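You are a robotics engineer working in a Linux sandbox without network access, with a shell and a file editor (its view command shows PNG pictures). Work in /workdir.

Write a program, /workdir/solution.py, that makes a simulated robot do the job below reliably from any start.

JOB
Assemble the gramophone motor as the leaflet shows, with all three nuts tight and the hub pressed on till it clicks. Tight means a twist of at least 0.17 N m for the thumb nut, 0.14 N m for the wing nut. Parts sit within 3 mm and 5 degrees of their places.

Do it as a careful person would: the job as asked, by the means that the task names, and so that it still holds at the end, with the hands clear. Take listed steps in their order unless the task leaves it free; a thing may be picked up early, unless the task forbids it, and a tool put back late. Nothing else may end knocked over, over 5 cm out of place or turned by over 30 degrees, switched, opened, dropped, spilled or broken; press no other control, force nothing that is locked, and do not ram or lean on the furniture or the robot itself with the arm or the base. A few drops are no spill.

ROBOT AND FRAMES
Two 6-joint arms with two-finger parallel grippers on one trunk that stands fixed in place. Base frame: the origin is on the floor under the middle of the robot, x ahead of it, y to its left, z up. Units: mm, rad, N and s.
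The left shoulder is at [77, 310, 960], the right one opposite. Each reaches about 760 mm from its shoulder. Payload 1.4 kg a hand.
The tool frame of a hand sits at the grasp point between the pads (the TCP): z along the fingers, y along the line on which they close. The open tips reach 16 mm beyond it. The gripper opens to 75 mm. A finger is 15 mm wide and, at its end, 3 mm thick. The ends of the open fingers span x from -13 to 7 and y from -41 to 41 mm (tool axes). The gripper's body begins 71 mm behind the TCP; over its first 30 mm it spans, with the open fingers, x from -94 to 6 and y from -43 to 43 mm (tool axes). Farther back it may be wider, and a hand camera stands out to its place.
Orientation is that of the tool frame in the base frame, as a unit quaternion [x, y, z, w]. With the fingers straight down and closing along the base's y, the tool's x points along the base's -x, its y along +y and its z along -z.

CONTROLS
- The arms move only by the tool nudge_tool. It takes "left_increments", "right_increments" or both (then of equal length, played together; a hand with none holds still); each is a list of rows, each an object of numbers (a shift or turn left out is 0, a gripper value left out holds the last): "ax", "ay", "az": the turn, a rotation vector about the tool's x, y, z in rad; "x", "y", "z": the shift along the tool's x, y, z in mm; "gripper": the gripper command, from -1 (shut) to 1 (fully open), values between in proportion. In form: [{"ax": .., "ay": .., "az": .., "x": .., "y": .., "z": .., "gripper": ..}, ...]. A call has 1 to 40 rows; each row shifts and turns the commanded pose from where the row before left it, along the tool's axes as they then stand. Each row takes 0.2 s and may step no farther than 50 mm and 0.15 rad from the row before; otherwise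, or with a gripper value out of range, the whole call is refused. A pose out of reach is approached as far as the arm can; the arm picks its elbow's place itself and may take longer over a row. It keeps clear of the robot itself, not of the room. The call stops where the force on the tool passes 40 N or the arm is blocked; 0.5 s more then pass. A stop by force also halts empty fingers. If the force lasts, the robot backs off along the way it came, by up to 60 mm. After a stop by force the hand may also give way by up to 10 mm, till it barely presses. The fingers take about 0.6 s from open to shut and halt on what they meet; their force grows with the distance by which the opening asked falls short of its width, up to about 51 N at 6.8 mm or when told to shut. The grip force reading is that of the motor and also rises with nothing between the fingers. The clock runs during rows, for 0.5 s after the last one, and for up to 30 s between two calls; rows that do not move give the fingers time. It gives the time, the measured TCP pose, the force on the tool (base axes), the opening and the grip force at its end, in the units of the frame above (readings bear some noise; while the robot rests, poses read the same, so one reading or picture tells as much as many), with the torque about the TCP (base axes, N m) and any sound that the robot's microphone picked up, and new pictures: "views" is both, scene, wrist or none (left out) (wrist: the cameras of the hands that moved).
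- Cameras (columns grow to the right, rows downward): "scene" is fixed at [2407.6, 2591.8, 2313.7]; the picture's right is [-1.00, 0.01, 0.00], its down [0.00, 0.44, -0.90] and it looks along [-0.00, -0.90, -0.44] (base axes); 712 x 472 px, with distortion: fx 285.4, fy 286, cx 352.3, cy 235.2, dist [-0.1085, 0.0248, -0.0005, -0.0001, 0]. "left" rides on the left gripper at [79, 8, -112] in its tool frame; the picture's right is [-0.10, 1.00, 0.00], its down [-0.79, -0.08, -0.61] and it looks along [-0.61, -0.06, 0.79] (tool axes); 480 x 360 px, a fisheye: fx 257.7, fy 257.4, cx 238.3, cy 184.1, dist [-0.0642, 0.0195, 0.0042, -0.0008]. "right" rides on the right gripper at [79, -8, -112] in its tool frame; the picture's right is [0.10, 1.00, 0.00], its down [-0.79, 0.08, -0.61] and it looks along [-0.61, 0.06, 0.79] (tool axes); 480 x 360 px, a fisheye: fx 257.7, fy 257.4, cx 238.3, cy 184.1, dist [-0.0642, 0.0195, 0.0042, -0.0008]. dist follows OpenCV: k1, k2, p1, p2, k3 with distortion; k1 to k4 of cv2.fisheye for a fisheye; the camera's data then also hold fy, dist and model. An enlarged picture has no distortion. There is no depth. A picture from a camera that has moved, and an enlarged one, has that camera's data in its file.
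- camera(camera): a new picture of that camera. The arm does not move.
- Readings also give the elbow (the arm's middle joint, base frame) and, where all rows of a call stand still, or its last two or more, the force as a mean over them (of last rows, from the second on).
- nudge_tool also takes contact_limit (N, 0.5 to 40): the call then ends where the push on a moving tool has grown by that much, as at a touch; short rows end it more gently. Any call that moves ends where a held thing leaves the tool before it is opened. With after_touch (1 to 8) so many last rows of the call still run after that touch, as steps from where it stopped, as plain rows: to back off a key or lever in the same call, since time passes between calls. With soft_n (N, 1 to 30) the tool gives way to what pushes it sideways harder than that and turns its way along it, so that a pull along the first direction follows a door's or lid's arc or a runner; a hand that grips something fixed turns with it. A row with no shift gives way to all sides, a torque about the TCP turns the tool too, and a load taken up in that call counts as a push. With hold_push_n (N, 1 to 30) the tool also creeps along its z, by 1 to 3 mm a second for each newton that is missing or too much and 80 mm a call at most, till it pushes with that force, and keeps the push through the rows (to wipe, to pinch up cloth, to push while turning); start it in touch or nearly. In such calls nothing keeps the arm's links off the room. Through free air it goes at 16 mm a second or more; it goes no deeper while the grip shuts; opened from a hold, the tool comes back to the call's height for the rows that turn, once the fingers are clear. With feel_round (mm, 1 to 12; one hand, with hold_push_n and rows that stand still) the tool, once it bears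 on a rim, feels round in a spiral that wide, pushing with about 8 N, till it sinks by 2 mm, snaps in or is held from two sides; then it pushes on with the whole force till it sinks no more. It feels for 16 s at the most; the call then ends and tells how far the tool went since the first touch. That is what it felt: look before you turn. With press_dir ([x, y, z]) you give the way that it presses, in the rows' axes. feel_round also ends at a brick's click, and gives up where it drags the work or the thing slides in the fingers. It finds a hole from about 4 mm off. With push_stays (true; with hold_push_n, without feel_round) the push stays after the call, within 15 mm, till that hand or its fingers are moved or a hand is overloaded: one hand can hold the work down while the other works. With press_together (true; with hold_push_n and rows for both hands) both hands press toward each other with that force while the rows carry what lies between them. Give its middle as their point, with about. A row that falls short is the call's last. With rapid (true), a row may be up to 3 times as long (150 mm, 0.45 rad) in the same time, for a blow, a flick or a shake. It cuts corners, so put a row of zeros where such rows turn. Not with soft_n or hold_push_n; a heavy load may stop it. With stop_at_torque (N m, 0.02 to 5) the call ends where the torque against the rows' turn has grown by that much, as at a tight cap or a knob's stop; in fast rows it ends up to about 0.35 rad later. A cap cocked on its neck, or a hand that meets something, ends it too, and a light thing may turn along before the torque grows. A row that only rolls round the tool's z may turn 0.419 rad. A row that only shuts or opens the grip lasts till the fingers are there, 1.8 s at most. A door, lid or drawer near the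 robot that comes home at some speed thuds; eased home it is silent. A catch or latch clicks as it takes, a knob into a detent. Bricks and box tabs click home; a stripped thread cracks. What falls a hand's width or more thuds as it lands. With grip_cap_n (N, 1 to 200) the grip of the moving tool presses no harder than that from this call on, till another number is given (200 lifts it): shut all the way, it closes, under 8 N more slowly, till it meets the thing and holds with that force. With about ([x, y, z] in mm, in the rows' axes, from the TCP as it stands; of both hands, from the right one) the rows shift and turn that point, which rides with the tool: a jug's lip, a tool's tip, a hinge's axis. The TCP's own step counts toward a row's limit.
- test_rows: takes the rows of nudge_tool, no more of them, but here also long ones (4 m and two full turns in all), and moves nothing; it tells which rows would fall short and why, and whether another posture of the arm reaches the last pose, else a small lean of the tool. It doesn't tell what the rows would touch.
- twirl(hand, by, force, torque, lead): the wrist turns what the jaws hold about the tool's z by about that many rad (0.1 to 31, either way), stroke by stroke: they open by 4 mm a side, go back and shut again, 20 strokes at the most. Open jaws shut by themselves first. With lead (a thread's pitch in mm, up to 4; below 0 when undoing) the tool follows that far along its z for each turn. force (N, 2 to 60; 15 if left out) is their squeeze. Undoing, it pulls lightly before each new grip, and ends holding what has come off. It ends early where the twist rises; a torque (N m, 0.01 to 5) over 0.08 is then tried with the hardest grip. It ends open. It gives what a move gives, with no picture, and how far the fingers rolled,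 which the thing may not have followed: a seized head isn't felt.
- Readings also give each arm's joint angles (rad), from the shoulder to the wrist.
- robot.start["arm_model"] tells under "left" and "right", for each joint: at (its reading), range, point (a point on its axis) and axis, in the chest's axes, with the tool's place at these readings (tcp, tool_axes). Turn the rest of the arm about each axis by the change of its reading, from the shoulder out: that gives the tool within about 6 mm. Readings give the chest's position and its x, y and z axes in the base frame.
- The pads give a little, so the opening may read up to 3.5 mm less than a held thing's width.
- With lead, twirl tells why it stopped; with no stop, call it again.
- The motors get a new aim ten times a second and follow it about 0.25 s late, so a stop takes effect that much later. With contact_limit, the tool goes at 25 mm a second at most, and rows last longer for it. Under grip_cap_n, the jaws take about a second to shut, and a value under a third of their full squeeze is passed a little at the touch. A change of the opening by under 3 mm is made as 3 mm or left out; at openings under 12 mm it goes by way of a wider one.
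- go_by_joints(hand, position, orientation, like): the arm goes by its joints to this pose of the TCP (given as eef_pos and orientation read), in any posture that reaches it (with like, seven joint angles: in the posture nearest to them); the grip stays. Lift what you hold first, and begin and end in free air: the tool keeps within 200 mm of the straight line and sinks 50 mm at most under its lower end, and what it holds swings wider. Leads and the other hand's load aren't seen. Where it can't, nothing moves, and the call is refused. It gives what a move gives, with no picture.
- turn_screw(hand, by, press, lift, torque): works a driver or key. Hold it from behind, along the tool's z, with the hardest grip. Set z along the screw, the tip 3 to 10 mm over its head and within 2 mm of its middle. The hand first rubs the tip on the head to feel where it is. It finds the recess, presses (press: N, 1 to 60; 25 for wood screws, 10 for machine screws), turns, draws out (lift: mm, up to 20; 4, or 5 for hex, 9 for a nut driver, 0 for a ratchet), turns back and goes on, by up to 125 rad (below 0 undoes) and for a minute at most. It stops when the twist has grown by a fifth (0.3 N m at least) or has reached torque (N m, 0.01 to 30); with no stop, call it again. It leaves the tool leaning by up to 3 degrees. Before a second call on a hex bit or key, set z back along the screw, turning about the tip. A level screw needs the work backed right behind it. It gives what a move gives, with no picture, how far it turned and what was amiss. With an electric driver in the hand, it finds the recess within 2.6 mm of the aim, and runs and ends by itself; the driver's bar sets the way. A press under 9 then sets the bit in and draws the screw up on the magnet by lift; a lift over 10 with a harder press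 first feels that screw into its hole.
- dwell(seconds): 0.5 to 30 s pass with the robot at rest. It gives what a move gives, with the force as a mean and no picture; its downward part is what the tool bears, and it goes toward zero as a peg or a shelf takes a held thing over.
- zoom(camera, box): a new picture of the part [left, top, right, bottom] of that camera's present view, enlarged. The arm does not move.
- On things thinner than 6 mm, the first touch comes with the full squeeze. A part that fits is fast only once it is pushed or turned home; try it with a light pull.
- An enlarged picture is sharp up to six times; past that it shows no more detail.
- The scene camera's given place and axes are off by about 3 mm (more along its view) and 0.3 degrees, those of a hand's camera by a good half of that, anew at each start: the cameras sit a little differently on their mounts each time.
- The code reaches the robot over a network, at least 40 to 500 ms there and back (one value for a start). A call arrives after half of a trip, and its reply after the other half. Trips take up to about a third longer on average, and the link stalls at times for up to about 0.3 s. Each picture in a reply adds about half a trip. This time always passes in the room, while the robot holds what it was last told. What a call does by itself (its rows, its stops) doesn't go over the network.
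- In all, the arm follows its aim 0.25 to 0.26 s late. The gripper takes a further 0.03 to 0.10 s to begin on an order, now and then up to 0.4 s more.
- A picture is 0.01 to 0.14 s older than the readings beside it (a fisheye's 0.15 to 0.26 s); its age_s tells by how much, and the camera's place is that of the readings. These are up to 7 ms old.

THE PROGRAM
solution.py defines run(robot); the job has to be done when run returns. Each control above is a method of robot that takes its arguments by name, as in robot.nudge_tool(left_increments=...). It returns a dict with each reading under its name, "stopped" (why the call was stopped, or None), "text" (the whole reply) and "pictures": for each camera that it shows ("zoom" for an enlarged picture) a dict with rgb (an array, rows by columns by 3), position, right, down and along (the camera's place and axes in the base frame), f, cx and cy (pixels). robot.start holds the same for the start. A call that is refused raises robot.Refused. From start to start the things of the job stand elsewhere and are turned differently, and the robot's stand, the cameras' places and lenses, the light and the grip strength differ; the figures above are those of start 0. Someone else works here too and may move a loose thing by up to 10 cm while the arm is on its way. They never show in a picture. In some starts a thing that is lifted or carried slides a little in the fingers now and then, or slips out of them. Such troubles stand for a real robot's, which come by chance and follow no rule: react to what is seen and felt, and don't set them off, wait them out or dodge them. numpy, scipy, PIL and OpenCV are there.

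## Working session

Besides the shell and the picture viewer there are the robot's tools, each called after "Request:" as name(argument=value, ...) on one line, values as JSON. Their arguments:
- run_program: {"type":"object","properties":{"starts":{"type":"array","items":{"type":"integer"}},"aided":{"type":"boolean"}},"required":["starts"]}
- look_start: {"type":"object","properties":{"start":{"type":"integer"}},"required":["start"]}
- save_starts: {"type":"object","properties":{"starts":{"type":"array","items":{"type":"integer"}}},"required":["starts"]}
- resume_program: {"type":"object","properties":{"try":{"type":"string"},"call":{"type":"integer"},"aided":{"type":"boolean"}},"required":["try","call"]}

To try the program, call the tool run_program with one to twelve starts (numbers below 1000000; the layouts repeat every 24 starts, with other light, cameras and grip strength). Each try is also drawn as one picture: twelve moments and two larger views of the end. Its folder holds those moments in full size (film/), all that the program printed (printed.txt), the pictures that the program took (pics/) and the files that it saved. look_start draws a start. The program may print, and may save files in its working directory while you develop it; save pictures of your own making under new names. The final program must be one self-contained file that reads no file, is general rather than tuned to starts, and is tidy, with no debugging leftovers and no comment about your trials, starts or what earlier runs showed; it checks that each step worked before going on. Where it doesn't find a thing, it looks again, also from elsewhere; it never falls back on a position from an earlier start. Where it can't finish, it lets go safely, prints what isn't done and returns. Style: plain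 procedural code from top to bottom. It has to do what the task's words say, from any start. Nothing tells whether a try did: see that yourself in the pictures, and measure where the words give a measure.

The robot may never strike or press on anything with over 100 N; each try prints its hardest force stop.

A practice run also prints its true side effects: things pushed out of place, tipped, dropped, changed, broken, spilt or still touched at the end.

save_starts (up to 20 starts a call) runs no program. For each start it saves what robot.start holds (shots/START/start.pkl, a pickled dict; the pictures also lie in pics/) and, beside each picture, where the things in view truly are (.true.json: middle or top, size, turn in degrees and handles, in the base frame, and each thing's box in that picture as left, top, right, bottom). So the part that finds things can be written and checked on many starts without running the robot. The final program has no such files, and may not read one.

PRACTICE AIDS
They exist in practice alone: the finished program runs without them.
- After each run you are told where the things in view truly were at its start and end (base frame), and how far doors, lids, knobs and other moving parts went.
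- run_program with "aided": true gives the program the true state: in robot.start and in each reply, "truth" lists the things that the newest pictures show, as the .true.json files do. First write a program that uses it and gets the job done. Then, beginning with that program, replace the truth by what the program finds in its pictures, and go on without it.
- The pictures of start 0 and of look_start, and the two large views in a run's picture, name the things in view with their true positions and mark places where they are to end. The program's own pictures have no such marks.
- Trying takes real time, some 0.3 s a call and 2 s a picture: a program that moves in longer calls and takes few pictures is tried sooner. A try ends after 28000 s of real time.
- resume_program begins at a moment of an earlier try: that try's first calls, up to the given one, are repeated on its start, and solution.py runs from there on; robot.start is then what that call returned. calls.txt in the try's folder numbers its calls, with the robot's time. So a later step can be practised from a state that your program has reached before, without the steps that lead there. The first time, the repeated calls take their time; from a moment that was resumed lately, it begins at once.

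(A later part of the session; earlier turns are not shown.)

```bash
cd /workdir && ls && wc -l src/* && cat mk.sh && cat src/10_math.py src/20_solids.py
```

```text
__pycache__
mk.sh
old
pics
runs
shots
solution.py
src
start0
tmp
   139 src/10_math.py
   193 src/20_solids.py
   191 src/25_things.py
   209 src/30_vision.py
   406 src/40_arm.py
    99 src/50_survey.py
   251 src/55_finding.py
   253 src/60_grips.py
   260 src/70_handling.py
    81 src/75_fastening.py
   106 src/80_job.py
    95 src/base0.py
   177 src/devhook.py
   149 src/eng0.py
    21 src/exp1.py
    31 src/exp10.py
    13 src/exp11.py
    18 src/exp12.py
    21 src/exp13.py
    36 src/exp14.py
    32 src/exp15.py
    41 src/exp16.py
    32 src/exp17.py
    52 src/exp18.py
    26 src/exp19.py
    28 src/exp2.py
    15 src/exp20.py
    22 src/exp21.py
    28 src/exp3.py
    32 src/exp4.py
    21 src/exp5.py
    58 src/exp6.py
    28 src/exp7.py
    17 src/exp8.py
    20 src/exp9.py
     1 src/first.py
     1 src/full.py
  3203 total
#!/bin/bash
# ./mk.sh            final build;  ./mk.sh expN [state.pkl]   dev build
cd /workdir
cat src/[1-8][0-9]_*.py > solution.py
if [ -n "$1" ]; then
  cat src/devhook.py >> solution.py
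  if [ -n "$2" ]; then python3 -c "
import base64,zlib,sys
print('STATE=',repr(base64.b64encode(zlib.compress(open('$2','rb').read(),9)).decode()))" >> solution.py; fi
  cat src/$1.py >> solution.py
fi
python3 -m py_compile solution.py && wc -l solution.py
"""Assembles the gramophone motor. Lengths are in mm, angles in rad, poses are 4x4 matrices."""
from functools import lru_cache
from itertools import islice
from types import SimpleNamespace

import cv2
import numpy as np
from scipy.spatial import ConvexHull
from scipy.spatial.transform import Rotation

job = SimpleNamespace()     # what is known while the job runs; filled in by run()


# ---------------------------------------------------------------- poses

UP = np.array([0.0, 0.0, 1.0])
DEG = np.pi / 180


def unit(v):
    v = np.asarray(v, float)
    return v / (np.linalg.norm(v, axis=-1, keepdims=True) + 1e-12)


def rot(v):
    return cv2.Rodrigues(np.asarray(v, float))[0]


def rotvec(R):
    return Rotation.from_matrix(R).as_rotvec()


def pose(R=np.eye(3), p=(0, 0, 0)):
    T = np.eye(4)
    T[:3, :3], T[:3, 3] = R, p
    return T


def shift(x, y, z):
    return pose(p=(x, y, z))


def spin(angle):
    return pose(rot([0, 0, angle]))


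def inv(T):
    return pose(T[:3, :3].T, -T[:3, :3].T @ T[:3, 3])


def apply(T, points):
    return np.asarray(points, float) @ T[:3, :3].T + T[:3, 3]


def twist(x, pivot=np.zeros(3)):
    """The motion that turns by x[3:] about the pivot and shifts by x[:3]."""
    R = rot(x[3:])
    return pose(R, pivot + x[:3] - R @ pivot)


def untwist(T, pivot=np.zeros(3)):
    return np.r_[apply(T, pivot) - pivot, rotvec(T[:3, :3])]


def turn_onto(a, b):
    """The least rotation that takes direction a to direction b."""
    a, b = unit(a), unit(b)
    axis = np.cross(a, b)
    if np.linalg.norm(axis) < 1e-9:
        axis = np.cross(a, [0.6, 0.8, 0.0])
    return rot(unit(axis) * np.arccos(np.clip(a @ b, -1, 1)))


def turned(T, R, pivot):
    return pose(R, pivot - R @ pivot) @ T


def angle_between(a, b):
    return np.arccos(np.clip(unit(a) @ unit(b), -1, 1))


def heading(T):
    return np.arctan2(T[1, 0], T[0, 0])


def wrap(angle, period=2 * np.pi):
    return (angle + period / 2) % period - period / 2


def downward(yaw, lean):
    """Fingers down with the camera behind them, facing yaw, the tips leaning forward by lean."""
    return rot([0, 0, yaw]) @ rot([0, -lean, 0]) @ np.diag([-1.0, 1.0, -1.0])


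# ---------------------------------------------------------------- the arms' geometry

HANDS = {'left': 1.0, 'right': -1.0}
WRIST = np.array([-44.0, 0.0, -166.3])
UPPER_ARM, FOREARM, WRIST_LINK, ELBOW_BEND = 264.0, 252.2, 74.0, 0.2401
JOINT_LOW = np.array([-2.583, -1.536, ELBOW_BEND + 0.1, -1.536, 0.035, -2.059])
JOINT_HIGH = np.array([3.019, 2.059, 3.054, 1.536, 3.107, 2.059])


def shoulder(hand):
    return np.array([60.0, 300.0 * HANDS[hand], 960.0])


def forward(hand, q):
    """The tool's pose at six joint angles."""
    side = HANDS[hand]
    a, b, c = q[1], q[1] + q[2] - ELBOW_BEND, q[1] + q[2] + q[3]
    out = 20 + UPPER_ARM * np.sin(a) + FOREARM * np.sin(b) + WRIST_LINK * np.sin(c)
    up = UPPER_ARM * np.cos(a) + FOREARM * np.cos(b) + WRIST_LINK * np.cos(c)
    swing = rot([0, 0, -side * q[0]])
    R = swing @ rot([0, c, 0]) @ rot([side * (np.pi / 2 - q[4]), 0, 0]) @ rot([0, 0, -side * q[5]])
    return pose(R, shoulder(hand) + swing @ [out, 0, up] - R @ WRIST)


def backward(hand, T):
    """The six joint angles for a pose of the tool; the elbow is straight if that is too far."""
    side = HANDS[hand]
    w = apply(T, WRIST) - shoulder(hand)
    swing = np.arctan2(w[1], w[0])
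    R = rot([0, 0, -swing]) @ T[:3, :3]
    c = np.arctan2(R[0, 2], R[2, 2]) % (2 * np.pi)
    out = np.hypot(w[0], w[1]) - 20 - WRIST_LINK * np.sin(c)
    up = w[2] - WRIST_LINK * np.cos(c)
    cosine = min((out ** 2 + up ** 2 - UPPER_ARM ** 2 - FOREARM ** 2) / (2 * UPPER_ARM * FOREARM), 1.0)
    bend = np.arccos(cosine)
    a = np.arctan2(out, up) - np.arctan2(FOREARM * np.sin(bend), UPPER_ARM + FOREARM * cosine)
    return np.array([-side * swing, a, bend + ELBOW_BEND, c - a - bend - ELBOW_BEND,
                     np.pi / 2 + side * np.arcsin(np.clip(R[1, 2], -1, 1)),
                     -side * np.arctan2(R[1, 0], R[1, 1])])


def within_limits(hand, T):
    return forward(hand, np.clip(backward(hand, T), JOINT_LOW + 0.01, JOINT_HIGH - 0.01))


# ---------------------------------------------------------------- solids
# A solid holds samples of its visible edges, the rods and convex hulls that hide things behind
# them, and convex lumps that stand for its bulk.

SAMPLE = 0.5
POINT, ALONG, FACE_A, FACE_B, BRIGHT = (slice(i, i + 3) for i in range(0, 15, 3))
LIMB, CREASE, TOOTH = 15, 16, 17


def solid():
    return SimpleNamespace(edges=np.zeros((0, 18)), rods=np.zeros((0, 5)), hulls=[], lumps=[], inset=0.25)


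def add_edge(m, points, along, face_a, face_b, bright=(0, 0, 0), limb=0.0, crease=1.0, tooth=0.0):
    """bright points to the edge's brighter side; limb is the radius of a round flank; crease is the
    edge's weight where both of its faces show; tooth is the angle from one tooth to the next."""
    rows = np.zeros((len(points), 18))
    for columns, value in ((POINT, points), (ALONG, along), (FACE_A, face_a), (FACE_B, face_b),
                           (BRIGHT, bright), (LIMB, limb), (CREASE, crease), (TOOTH, tooth)):
        rows[:, columns] = value
    m.edges = np.vstack([m.edges, rows])


def steps_along(length):
    count = max(1, int(length / SAMPLE))
    return (np.arange(count) + 0.5) / count


def add_line(m, a, b, face_a, face_b, **kind):
    a, b = np.asarray(a, float), np.asarray(b, float)
    points = a + np.outer(steps_along(np.linalg.norm(b - a)), b - a)
    add_edge(m, points, unit(b - a), face_a, face_b, **kind)


def spokes(angles):
    return np.c_[np.cos(angles), np.sin(angles), np.zeros(len(angles))]


def add_ring(m, centre, radius, face_a, face_b, hole=False):
    """The faces' normals are given as (outward, upward)."""
    out = spokes(2 * np.pi * steps_along(2 * np.pi * radius))
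    add_edge(m, centre + radius * out, np.cross(UP, out), face_a[0] * out + face_a[1] * UP,
             face_b[0] * out + face_b[1] * UP, bright=out * hole)


def add_bore(m, x, y, z, radius, facing=1):
    add_ring(m, (x, y, z), radius, (0, facing), (0, facing), hole=True)


def add_rod(m, x, y, radius, z0, z1, top_radius=None):
    top_radius = top_radius or radius
    m.rods = np.vstack([m.rods, (x, y, min(radius, top_radius), z0, z1)])
    out = spokes(np.arange(20) * np.pi / 10)
    m.lumps.append(np.vstack([(x, y, z0) + radius * out, (x, y, z1) + top_radius * out]))


def add_lathe(m, profile, x=0.0, y=0.0):
    """A turned piece; its profile of (radius, height) runs from below up. Inner corners get a ring."""
    profile = np.array(profile, float)
    normals = unit(np.diff(profile, axis=0)[:, ::-1] * [1, -1])
    for (radius, z), before, after in zip(profile[1:], normals, normals[1:]):
        add_ring(m, (x, y, z), radius, before, after)
    for (r0, z0), (r1, z1) in zip(profile, profile[1:]):
        if z1 > z0:
            add_rod(m, x, y, r0, z0, z1, r1)
            t = steps_along(z1 - z0)
            for side in (1, -1):
                add_edge(m, (x, y, z0) + np.outer(t * (z1 - z0), UP), UP, 0, 0,
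                         limb=side * (r0 + t * (r1 - r0)))


def add_post(m, x, y, radius, z0, z1, point, tip_radius):
    add_lathe(m, [(radius, z0), (radius, z1 - point), (tip_radius, z1), (0, z1)], x, y)


def add_hull(m, corners):
    corners = np.asarray(corners, float)
    m.hulls.append(np.unique(ConvexHull(corners).equations.round(4), axis=0))
    m.lumps.append(corners)


def add_prism(m, base, rise, dark=False, skip=(), **kind):
    """A convex polygon drawn out along rise; the sides listed in skip get no edges."""
    base, rise = np.asarray(base, float), np.asarray(rise, float)
    add_hull(m, np.vstack([base, base + rise]))
    up, following = unit(rise), np.roll(base, -1, 0)
    outs = unit(np.cross(following - base, up))
    outs *= np.sign(((base - base.mean(0)) * outs).sum(1))[:, None]
    for i, (a, b, out) in enumerate(zip(base, following, outs)):
        if i in skip:
            continue
        lines = [(a, b, -up), (a + rise, b + rise, up)]
        if (i - 1) % len(base) not in skip:
            lines.append((a, a + rise, outs[i - 1]))
        for start, end, face in lines:
            add_line(m, start, end, out, face, bright=(out + face) * dark, **kind)


def oblong(x0, x1, y0, y1, z):
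    return np.array([(x0, y0, z), (x1, y0, z), (x1, y1, z), (x0, y1, z)], float)


def add_box(m, x0, x1, y0, y1, z0, z1, **kind):
    add_prism(m, oblong(x0, x1, y0, y1, z0), (0, 0, z1 - z0), **kind)


def add_gear(m, count, tooth, z0, z1, uprights=False):
    """tooth lists the corners of one tooth as (fraction of the pitch, radius)."""
    radii = [radius for _, radius in tooth]
    add_rod(m, 0, 0, max(radii), z0, z1)
    m.rods[-1, 2] = np.mean(radii)
    angles = [(i + part) * 2 * np.pi / count for i in range(count) for part, _ in tooth]
    corners = spokes(angles) * np.tile(radii, count)[:, None]
    outs, pitch = unit(np.cross(np.roll(corners, -1, 0) - corners, UP)), 2 * np.pi / count
    for i, (a, b, out) in enumerate(zip(corners, np.roll(corners, -1, 0), outs)):
        add_line(m, a + z1 * UP, b + z1 * UP, out, UP, tooth=pitch)
        add_line(m, a + z0 * UP, b + z0 * UP, out, -UP, tooth=pitch)
        if uprights and radii[i % len(tooth)] == max(radii):
            add_line(m, a + z0 * UP, a + z1 * UP, out, outs[i - 1], crease=0.3, tooth=pitch)


def spur(root, tip):
    return [(-0.4, root), (-0.1, tip), (0.1, tip), (0.4, root)]


def moved_edges(edges, T):
    edges = edges.copy()
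    edges[:, :15] = (edges[:, :15].reshape(-1, 3) @ T[:3, :3].T).reshape(-1, 15)
    edges[:, POINT] += T[:3, 3]
    return edges


def tooth_phases(edges, count):
    """The edges with their teeth turned on by even shares of a pitch."""
    plain, teeth = edges[edges[:, TOOTH] == 0], edges[edges[:, TOOTH] > 0]
    if len(teeth) == 0:
        return [edges]
    return [np.vstack([plain, moved_edges(teeth, spin(teeth[0, TOOTH] * (i / count - 0.5)))]) for i in range(count)]


def joined(pieces):
    """One solid from upright (solid, pose) pieces; how their teeth are turned counts as unknown."""
    whole = solid()
    for m, T in pieces:
        whole.edges = np.vstack([whole.edges, moved_edges(m.edges[m.edges[:, TOOTH] == 0], T)])
        for x, y, radius, z0, z1 in m.rods:
            x, y, lift = apply(T, (x, y, 0))
            whole.rods = np.vstack([whole.rods, (x, y, radius, z0 + lift, z1 + lift)])
        whole.hulls += [planes @ inv(T) for planes in m.hulls]
        whole.lumps += [apply(T, corners) for corners in m.lumps]
    return whole


def corners_of(m):
    return np.vstack(m.lumps)


def middle_of(m, T):
    corners = corners_of(m)
    return apply(T, (corners.min(0) + corners.max(0)) / 2)


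def size_of(m):
    return np.linalg.norm(np.ptp(corners_of(m), axis=0))


def swollen(m, by):
    """The solid, hiding a little more than it does."""
    return SimpleNamespace(**{**vars(m), 'inset': -by})


def hidden(m, eye, points):
    """Which of the points the solid hides from the eye; all in the solid's frame."""
    rays, inset = eye - points, m.inset
    x, y, radius, z0, z1 = m.rods.T
    px, py = points[:, :1] - x, points[:, 1:2] - y
    a = (rays[:, :2] ** 2).sum(1)[:, None] + 1e-9
    b = px * rays[:, :1] + py * rays[:, 1:2]
    square = b * b - a * (px * px + py * py - (radius - inset) ** 2)
    root = np.sqrt(np.maximum(square, 0))
    low = (z0 + inset / 2 - points[:, 2:]) / (rays[:, 2:] + 1e-9)
    high = (z1 - inset / 2 - points[:, 2:]) / (rays[:, 2:] + 1e-9)
    enter = np.maximum(np.maximum((-b - root) / a, np.minimum(low, high)), 0)
    leave = np.minimum(np.minimum((-b + root) / a, np.maximum(low, high)), 1)
    covered = ((square > 0) & (enter < leave)).any(1)
    for planes in m.hulls:
        rate = rays @ planes[:, :3].T + 1e-9
        t = -(points @ planes[:, :3].T + planes[:, 3] + inset) / rate
        enter = np.maximum(np.where(rate < 0, t, 0).max(1), 0)
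        covered |= enter < np.minimum(np.where(rate > 0, t, 1).min(1), 1)
    return covered
```

```bash
cd /workdir && cat src/25_things.py src/30_vision.py
```

```text
# ---------------------------------------------------------------- the things of the job
# Each stands on z = 0, and a part's origin lies on the axis of its bore. The bed's own frame (x away
# from the robot, y to its left) is the frame in which all the work is planned.

STUD, ARBOR, WHEEL_POST, BUSH, GOVERNOR_POST = 100.0, 50.0, 5.0, -31.0, -59.0     # y on the bed
PLATE_TOP, WASHER_TOP, BRIDGE_LEVEL, BRIDGE_TOP = 16.0, 18.0, 78.0, 86.0          # z on the bed
BRAKE_X, BRAKE_PINS = -31.0, (-46.0, -72.0)
PAWL_PIN, STOP_PIN = (10.9, 23.5), (-5.0, 20.55)
BOARD_TOP, TABLE_TOP = 0.0, -12.0
BOARD = (-140.0, 160.0, -400.0, 400.0)                                            # the board under the bed
PEGS = {'spindle': (40, -75), 'second wheel': (40, 75), 'governor': (40, -5), 'brake': (-35, -65),
        'left pillar': (-40, 60), 'right pillar': (-40, 0)}                       # places on the peg board


def make_bed():
    m = solid()
    add_box(m, -54.6, 54.6, -119.6, 119.6, 0.4, 15.6, dark=True, crease=0)
    label = oblong(-52, -38, 0, 100, PLATE_TOP)
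    for a, b in zip(label, np.roll(label, -1, 0)):
        add_line(m, a, b, UP, UP, bright=unit(np.cross(UP, b - a)))
    add_hull(m, np.vstack([label - 2 * UP, label - UP]))
    for y in (STUD, -STUD):
        add_post(m, 0, y, 3, PLATE_TOP, 103, 1.5, 2)
    for y, washer, radius, top, point, tip in ((ARBOR, 7.95, 4, 105, 1.6, 2.95), (WHEEL_POST, 6.95, 3, 85, 2, 1.2),
                                               (GOVERNOR_POST, 6.35, 2.45, 85, 2, 1)):
        add_lathe(m, [(washer, PLATE_TOP), (washer, WASHER_TOP), (0, WASHER_TOP)], 0, y)
        add_post(m, 0, y, radius, WASHER_TOP, top, point, tip)
    add_lathe(m, [(7.9, PLATE_TOP), (7.9, 36), (0, 36)], 0, BUSH)
    add_bore(m, 0, BUSH, 36, 3.6)
    for y in BRAKE_PINS:
        add_post(m, BRAKE_X, y, 2.25, PLATE_TOP, 25.1, 1.5, 1.4)
    return m


def make_barrel():
    m = solid()
    add_gear(m, 72, spur(34.75, 37), 0, 4)
    add_lathe(m, [(29, 4), (29, 30.7), (0, 30.7)])
    add_lathe(m, [(8.8, 30.7), (8.8, 32), (0, 32)])
    add_bore(m, 0, 0, 32, 4.25)
    add_bore(m, 0, 0, 0, 4.25, facing=-1)
    return m


def make_spindle():
    m = solid()
    add_lathe(m, [(0, 0), (2, 0), (3.45, 2), (3.45, 21.5)])
    add_gear(m, 44, spur(20.9, 22.6), 21.5, 25.3)
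    add_lathe(m, [(3.45, 25.3), (3.45, 35)])
    add_lathe(m, [(8.7, 35), (8.7, 48)])
    add_lathe(m, [(8, 48), (3.45, 48), (3.45, 86.6), (2, 90), (0, 90)])
    return m


def make_second_wheel():
    m = solid()
    add_lathe(m, [(9.9, 0), (9.9, 8)])
    add_lathe(m, [(6.3, 8), (6.3, 36)])
    add_gear(m, 56, spur(27, 28.85), 35.8, 39.75)
    add_lathe(m, [(8.85, 39.75), (8.85, 55.7), (0, 55.7)])
    add_bore(m, 0, 0, 55.9, 3.3)
    return m


def make_governor():
    m = solid()
    add_lathe(m, [(0, 0), (5, 0), (5, 17), (6.7, 17), (6.7, 27), (4.75, 27), (4.75, 50.6)])
    add_rod(m, 0, 0, 13, 37, 47)
    add_lathe(m, [(0, 50.6), (16, 50.6), (16, 58), (0, 58)])
    add_bore(m, 0, 0, 58, 2.55)
    return m


def make_brake():
    m = solid()
    add_box(m, -8.8, 8.8, -18.85, 18.85, 0, 10)
    add_box(m, -5.75, 6.8, -6.8, 6.8, 10, 61)
    add_box(m, 6.8, 14, -4.8, 4.8, 52, 60)
    for y in (-13, 13):
        add_bore(m, 0, y, 10, 2.9)
    return m


def make_pillar():
    m = solid()
    add_lathe(m, [(0, 0.2), (8, 0.2), (8, 61.8), (0, 61.8)])
    add_bore(m, 0, 0, 62, 3.3)
    add_bore(m, 0, 0, 0, 3.3, facing=-1)
    return m


def make_bridge():
    m = solid()
    add_box(m, -20, 20, -116, 116, 0, 8)
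    for y, radius in ((STUD, 3.45), (-STUD, 3.45), (ARBOR, 4.45), (WHEEL_POST, 3.5), (BUSH, 4.35), (GOVERNOR_POST, 2.95)):
        add_bore(m, 0, y, 8, radius)
    add_post(m, *PAWL_PIN, 2.15, 8, 19, 1.1, 1.1)
    add_post(m, *STOP_PIN, 1.5, 8, 15, 1, 0.6)
    return m


def make_thumb_nut():
    m = solid()
    add_lathe(m, [(0, 0), (7, 0), (7, 4.2)])
    add_lathe(m, [(11.7, 4.2), (11.7, 13.8)])
    add_gear(m, 24, [(-0.4, 11.45), (-0.18, 11.93), (0.18, 11.93), (0.4, 11.45)], 4.2, 13.8)
    add_bore(m, 0, 0, 14, 3.35)
    add_bore(m, 0, 0, 0, 3.35, facing=-1)
    return m


def make_ratchet():
    m = solid()
    add_gear(m, 24, [(0, 17.25), (0.2, 20.1)], 0, 8, uprights=True)
    add_bore(m, 0, 0, 8, 4.35)
    add_bore(m, 0, 0, 0, 4.35, facing=-1)
    return m


def make_pawl():
    m = solid()
    add_lathe(m, [(0, 0), (5.45, 0), (5.45, 10), (0, 10)])
    m.edges = m.edges[m.edges[:, 0] < 3.6]
    add_prism(m, [(3.4, -3.7, 0), (20.8, -1.7, 0), (18.7, 3.3, 0), (3.4, 4.45, 0)], (0, 0, 10), skip=(3,))
    add_bore(m, 0, 0, 10, 2.45)
    add_bore(m, 0, 0, 0, 2.45, facing=-1)
    return m


def make_wing_nut():
    m = solid()
    add_lathe(m, [(0, 0), (8, 0), (8, 11.5), (0, 11.5)])
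    add_bore(m, 0, 0, 11.5, 4.25)
    add_bore(m, 0, 0, 0, 4.25, facing=-1)
    wing = [(7.7, 2.3), (19.8, 8.4), (20.9, 10), (20.9, 18.7), (18.8, 21), (12.5, 20.5), (7.7, 12)]
    for side in (1, -1):
        add_prism(m, [(-2, side * y, z) for y, z in wing], (4, 0, 0), skip=(6,))
    return m


def make_hub():
    m = solid()
    add_lathe(m, [(0, 0), (10.8, 0), (10.8, 12.6), (24, 12.6), (24, 20.8), (0, 20.8)])
    add_lathe(m, [(22.2, 20.8), (22.2, 21.8), (0, 21.8)])
    add_lathe(m, [(9, 21.8), (3.5, 21.8), (3.5, 29.5), (1.5, 32), (0, 32)])
    return m


def make_peg_board():
    m = solid()
    add_box(m, -69.6, 69.6, -109.6, 109.6, 0.4, 7.6, crease=0.3)
    m.hulls[0] = m.hulls[0] @ shift(0, 0, 2)
    add_lathe(m, [(11, 8), (11, 24), (0, 24)], *PEGS['spindle'])
    m.lumps.pop()
    for x, y, _ in np.r_[PEGS['spindle'], 0] + 8 * spokes(np.arange(8) * np.pi / 4):
        add_rod(m, x, y, 3, 8, 24)
    for name in ('second wheel', 'governor', 'left pillar', 'right pillar'):
        add_rod(m, *PEGS[name], 2.8, 8, 30)
    return m


def make_bridge_rest():
    m = solid()
    for y in (-80, 80):
        add_box(m, -30, 30, y - 5, y + 5, 0, 10)
    add_box(m, -5, 5, -75, 75, 0, 10)
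    return m


def make_leaflet():
    """A sheet that leans back on its foot; its bulk rises in steps."""
    m = solid()
    add_prism(m, [(0, -210, 0), (140, -210, 265), (144, -210, 263), (5, -210, 0)], (0, 420, 0))
    add_box(m, 3, 193, -210, 210, 0, 2)
    m.lumps = [np.vstack([oblong(x, 193, -210, 210, z) for z in (0, (x + 7) * 265 / 140)]) for x in range(0, 140, 7)]
    return m


def make_board():
    m = solid()
    add_box(m, *BOARD, TABLE_TOP, BOARD_TOP)
    m.hulls[0] = m.hulls[0] @ shift(0, 0, 2)
    return m


def make_unexplored():
    """The room that is left free till the bench has been looked over."""
    m = solid()
    m.lumps = [oblong(*BOARD, 100)] + [oblong(188 + 8 * step, 520, -290, 220, 14 * (step + 1)) for step in range(24)]
    return m

# ---------------------------------------------------------------- fitting solids to pictures

def make_view(rgb, f, centre, camera):
    """A pinhole picture with its colour gradients; camera is the camera's pose."""
    smooth = cv2.GaussianBlur(rgb.astype(np.float32), (0, 0), 1.0)
    gradient = np.dstack([cv2.Sobel(smooth, -1, dx, 1 - dx, scale=0.125) for dx in (1, 0)])
    faint = 1.5 + 2.5 * np.median(np.linalg.norm(gradient, axis=2))
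    return SimpleNamespace(rgb=rgb, smooth=smooth, gx=gradient[..., :3].copy(), gy=gradient[..., 3:].copy(),
                           keep=np.ones(rgb.shape[:2], np.float32), faint=faint, f=f,
                           centre=np.array(centre, float), camera=camera, blockers=[])


def project(view, points):
    q = apply(inv(view.camera), points)
    return view.f * q[..., :2] / np.maximum(q[..., 2:], 1.0) + view.centre


def ray_through(view, pixel):
    flat = (np.asarray(pixel) - view.centre) / view.f
    return unit(flat @ view.camera[:3, :2].T + view.camera[:3, 2])


def on_level(view, pixel, level):
    """Where the line of sight through a pixel comes down to a level."""
    eye, ray = view.camera[:3, 3], ray_through(view, pixel)
    return eye + ray * (level - eye[2]) / np.minimum(ray[..., 2:], -0.01)


def pixel_size(view, point):
    return np.linalg.norm(point - view.camera[:3, 3]) / view.f


def in_sight(view, points, blockers=()):
    pixels = project(view, points)
    seen = ((pixels > 3) & (pixels < np.array(view.rgb.shape[1::-1]) - 4)).all(1)
    seen &= apply(inv(view.camera), points)[:, 2] > 20
    for m, T in list(view.blockers) + list(blockers):
        back, i = inv(T), np.flatnonzero(seen)
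        seen[i] = ~hidden(m, apply(back, view.camera[:3, 3]), apply(back, points[i]))
    return seen


def own_outline(m, eye, spacing):
    """The edge samples of a solid that show from the eye, with round flanks moved to their limbs."""
    edges = m.edges[::max(1, int(spacing / SAMPLE))].copy()
    rays = eye - edges[:, POINT]
    faces = ((rays * edges[:, FACE_A]).sum(1) > 0).astype(int) + ((rays * edges[:, FACE_B]).sum(1) > 0)
    edges[:, CREASE] = np.where(edges[:, LIMB] != 0, 1, np.choose(faces, [0, 1, edges[:, CREASE]]))
    edges, rays = edges[edges[:, CREASE] > 0], rays[edges[:, CREASE] > 0] * [1, 1, 0]
    radius, far = edges[:, LIMB:LIMB + 1], np.linalg.norm(rays, axis=1)[:, None] + 1e-9
    sine = np.minimum(abs(radius) / far, 1)
    edges[:, POINT] += (np.cross(UP, rays) * radius * np.sqrt(1 - sine ** 2) + rays * abs(radius) * sine) / far
    edges = edges[sine[:, 0] < 1]
    return edges[~hidden(m, eye, edges[:, POINT])]


def outline(view, m, T, blockers=(), spacing=3.0):
    """The visible edge samples of a solid at pose T, about spacing pixels apart."""
    size = pixel_size(view, apply(T, m.edges[::20, POINT].mean(0)))
    edges = own_outline(m, apply(inv(T), view.camera[:3, 3]), spacing * size)
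    return edges[in_sight(view, apply(T, edges[:, POINT]), blockers)]


def in_picture(view, edges, T):
    """Pixels and normals of edge samples, and how a shift in space moves each along its normal."""
    M = inv(view.camera) @ T
    q, along = apply(M, edges[:, POINT]), edges[:, ALONG] @ M[:3, :3].T
    tangent = along[:, :2] * q[:, 2:] - q[:, :2] * along[:, 2:]
    normals = unit(tangent[:, ::-1] * [-1, 1])
    slope = np.c_[normals, -(normals * q[:, :2]).sum(1) / q[:, 2]] * view.f / q[:, 2:]
    return view.f * q[:, :2] / q[:, 2:] + view.centre, normals, slope @ view.camera[:3, :3].T


def nearest_edges(view, pixels, normals, brighter, width):
    """For each sample the offset along its normal to the best edge within about width pixels, and
    how clear that edge is, from 0 to 1."""
    reach = int(np.ceil(2.5 * width)) + 1
    steps = np.arange(-reach, reach + 1)
    line = pixels[:, None] + steps[:, None] * normals[:, None]
    grids = [(line + k * normals[:, None, ::-1] * [-1, 1]).astype(np.float32) for k in (-1.0, 1.0)]
    gx, gy = (sum(cv2.remap(g, grid, None, cv2.INTER_LINEAR) for grid in grids) / 2 for g in (view.gx, view.gy))
    across = gx * normals[:, None, :1] + gy * normals[:, None, 1:]
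    power = (across ** 2).sum(2)
    clear = power / (power + view.faint ** 2) * (power / ((gx ** 2 + gy ** 2).sum(2) + 1e-6)) ** 4
    clear *= np.where(across.sum(2) * brighter[:, None] < 0, 0.1, 1)
    size = np.sqrt(power)
    a, b, c = size[:, :-2], size[:, 1:-1], size[:, 2:]
    peak = (b > a) & (b >= c)
    offsets = steps[1:-1] + peak * 0.5 * (a - c) / np.minimum(a - 2 * b + c, -1e-6)
    clear = peak * clear[:, 1:-1] * np.exp(-0.5 * (offsets / width) ** 2)
    best = np.arange(len(clear)), clear.argmax(1)
    return offsets[best], clear[best]


def matches(view, edges, T, width):
    pixels, normals, slope = in_picture(view, edges, T)
    brighter = (slope * (edges[:, BRIGHT] @ T[:3, :3].T)).sum(1)
    return (slope, *nearest_edges(view, pixels, normals, brighter, width))


def outline_in_phase(view, m, T, blockers):
    """The outline, with the teeth turned as the picture shows them."""
    phases = tooth_phases(outline(view, m, T, blockers), 8)
    return phases[0] if len(phases) == 1 else max(phases, key=lambda edges: matches(view, edges, T, 1.5)[2].sum())


def fit(views, m, T, spread, pivot=None, blockers=(), search=2.0, prior=None, axes=np.eye(3)):
    """Moves a solid from pose T onto the edges in the pictures, looking about search mm far. spread tells
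    how far its shift along the axes and its turn about them, at the pivot, may lie from the prior."""
    prior = T if prior is None else prior
    middle = apply(prior, corners_of(m).mean(0))
    pivot = middle if pivot is None else np.asarray(pivot, float)
    scaled = np.kron(np.eye(2), axes) / spread
    belief = scaled @ scaled.T
    reaches = search * np.array([1, 1, 0.7, 0.5, 0.35, 0.2, 0.1, 0.1])
    for i, reach in enumerate(reaches):
        if i in (0, 2, 4, 6):
            shown = [outline_in_phase(view, m, T, blockers) for view in views]
        info, pull, found, total = np.zeros((6, 6)), np.zeros(6), 0.0, 0.0
        for view, edges in zip(views, shown):
            if len(edges) == 0:
                continue
            width = np.clip(reach / pixel_size(view, middle), 1.2, 14) if i < 7 else 1.3
            slope, offsets, clear = matches(view, edges, T, width)
            J = np.c_[slope, np.cross(apply(T, edges[:, POINT]) - pivot, slope)]
            weights = clear * edges[:, CREASE] / (width + 0.5) ** 2
            info += J.T @ (J * weights[:, None])
            pull += J.T @ (weights * offsets)
            found, total = found + clear @ edges[:, CREASE], total + edges[:, CREASE].sum()
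        step = np.linalg.solve(info + belief, pull - belief @ untwist(T @ inv(prior), pivot))
        T = twist(step, pivot) @ T
    return SimpleNamespace(pose=T, score=found / (total + 10), found=found, total=total, info=info, pivot=pivot)


def thorough_fit(views, m, T, spread, steps, **options):
    """A fit that is begun again from each of the steps away, as like edges side by side can mislead it."""
    options = {'prior': T, **options}
    best = fit(views, m, T, spread, **options)
    for step in steps:
        for way in (1, -1):
            other = fit(views, m, pose(p=way * np.asarray(step)) @ best.pose, spread, **options)
            if other.score > best.score + 0.005:
                best = other
                break
    return best


def edge_maps(view, shrink):
    """How well an edge of each of twelve directions fits near each pixel of the shrunk picture."""
    small, keep = (cv2.resize(picture, None, fx=1 / shrink, fy=1 / shrink, interpolation=cv2.INTER_AREA)
                   for picture in (view.smooth, view.keep))
    gx, gy = (cv2.Sobel(small, -1, dx, 1 - dx, scale=0.125) for dx in (1, 0))
    whole = (gx ** 2 + gy ** 2).sum(2) + 1e-6
    faint = 5 + 3 * np.sqrt(np.median(whole))
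    maps = []
    for angle in np.arange(12) * np.pi / 12:
        power = ((gx * float(np.cos(angle)) + gy * float(np.sin(angle))) ** 2).sum(2)
        clear = (keep > 0.8) * power / (power + faint ** 2) * (power / whole) ** 4
        maps.append(cv2.GaussianBlur(cv2.dilate(clear, np.ones((3, 3))), (0, 0), 0.8))
    return np.array(maps, np.float32)


def sweep(view, m, poses, reach, grain, blockers=(), rolls=(0,)):
    """Slides the solid over the picture, up to reach mm from each of the poses, in steps of about
    grain mm, and rolls it about the line of sight. Gives the best poses, the very best first."""
    eye, middle = view.camera[:3, 3], middle_of(m, np.eye(4))
    size = pixel_size(view, apply(poses[0], middle))
    shrink = max(1.0, grain / size)
    span = int(reach / size / shrink) + 1
    maps = np.pad(edge_maps(view, shrink), ((0, 0), (span, span + 1), (span, span + 1)))
    windows = np.lib.stride_tricks.sliding_window_view(maps, (2 * span + 1,) * 2, axis=(1, 2))
    results, last = [], np.array(windows.shape[2:0:-1]) - 1
    for unrolled in poses:
        edges = outline(view, m, unrolled, blockers, spacing=2.5 * shrink)
        pitches = edges[:, TOOTH] * np.linalg.norm(edges[:, :2], axis=1)
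        phases = tooth_phases(edges[(pitches == 0) | (pitches > 3 * grain)], 3)
        for roll in rolls:
            T = turned(unrolled, rot(roll * unit(apply(unrolled, middle) - eye)), eye)
            pixels, normals, _ = in_picture(view, np.vstack(phases), T)
            u, v = np.clip(np.round((pixels + 0.5) / shrink - 0.5).astype(int), 0, last).T.reshape(2, len(phases), -1)
            direction = np.round(np.arctan2(normals[:, 1], normals[:, 0]) * 12 / np.pi).astype(int) % 12
            scores = windows[direction.reshape(u.shape), v, u].sum(1).max(0) / (len(phases[0]) + 10)
            results.append((scores.max(), np.unravel_index(scores.argmax(), scores.shape)[::-1], T))
    found = []
    for _, place, T in sorted(results, key=lambda result: -result[0])[:60]:
        here = project(view, apply(T, middle))
        turn = turn_onto(ray_through(view, here), ray_through(view, here + (np.array(place) - span) * shrink))
        found.append(turned(T, turn, eye))
    return found


def without_lines(view, length):
    """The view without its straight edges that are longer than so many pixels, and the pixels of
    the clear edges that are left."""
    dx, dy = ((8 * g).astype(np.int16) for g in (view.gx, view.gy))
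    v, u = np.nonzero(cv2.Canny(dx, dy, 6 * view.faint, 12 * view.faint, L2gradient=True))
    gx, gy = view.gx[v, u], view.gy[v, u]
    normals = np.arctan2(2 * (gx * gy).sum(1), (gx * gx - gy * gy).sum(1)) / 2
    straight = np.zeros(view.keep.shape, np.uint8)
    for angle in np.arange(360) * np.pi / 360:
        i = np.flatnonzero(abs(wrap(normals - angle, np.pi)) < 0.12)
        levels = np.round(u[i] * np.cos(angle) + v[i] * np.sin(angle)).astype(int) + 2000
        votes = np.convolve(np.bincount(levels, minlength=3), [1, 1, 1], 'same')
        i = i[votes[levels] > length * max(abs(np.cos(angle)), abs(np.sin(angle)))]
        straight[v[i], u[i]] = 1
    keep = view.keep * (1 - cv2.dilate(straight, np.ones((7, 7))))
    plain = SimpleNamespace(**{**vars(view), 'keep': keep, 'gx': view.gx * keep[..., None], 'gy': view.gy * keep[..., None]})
    return plain, np.c_[u, v][keep[v, u] > 0]
```

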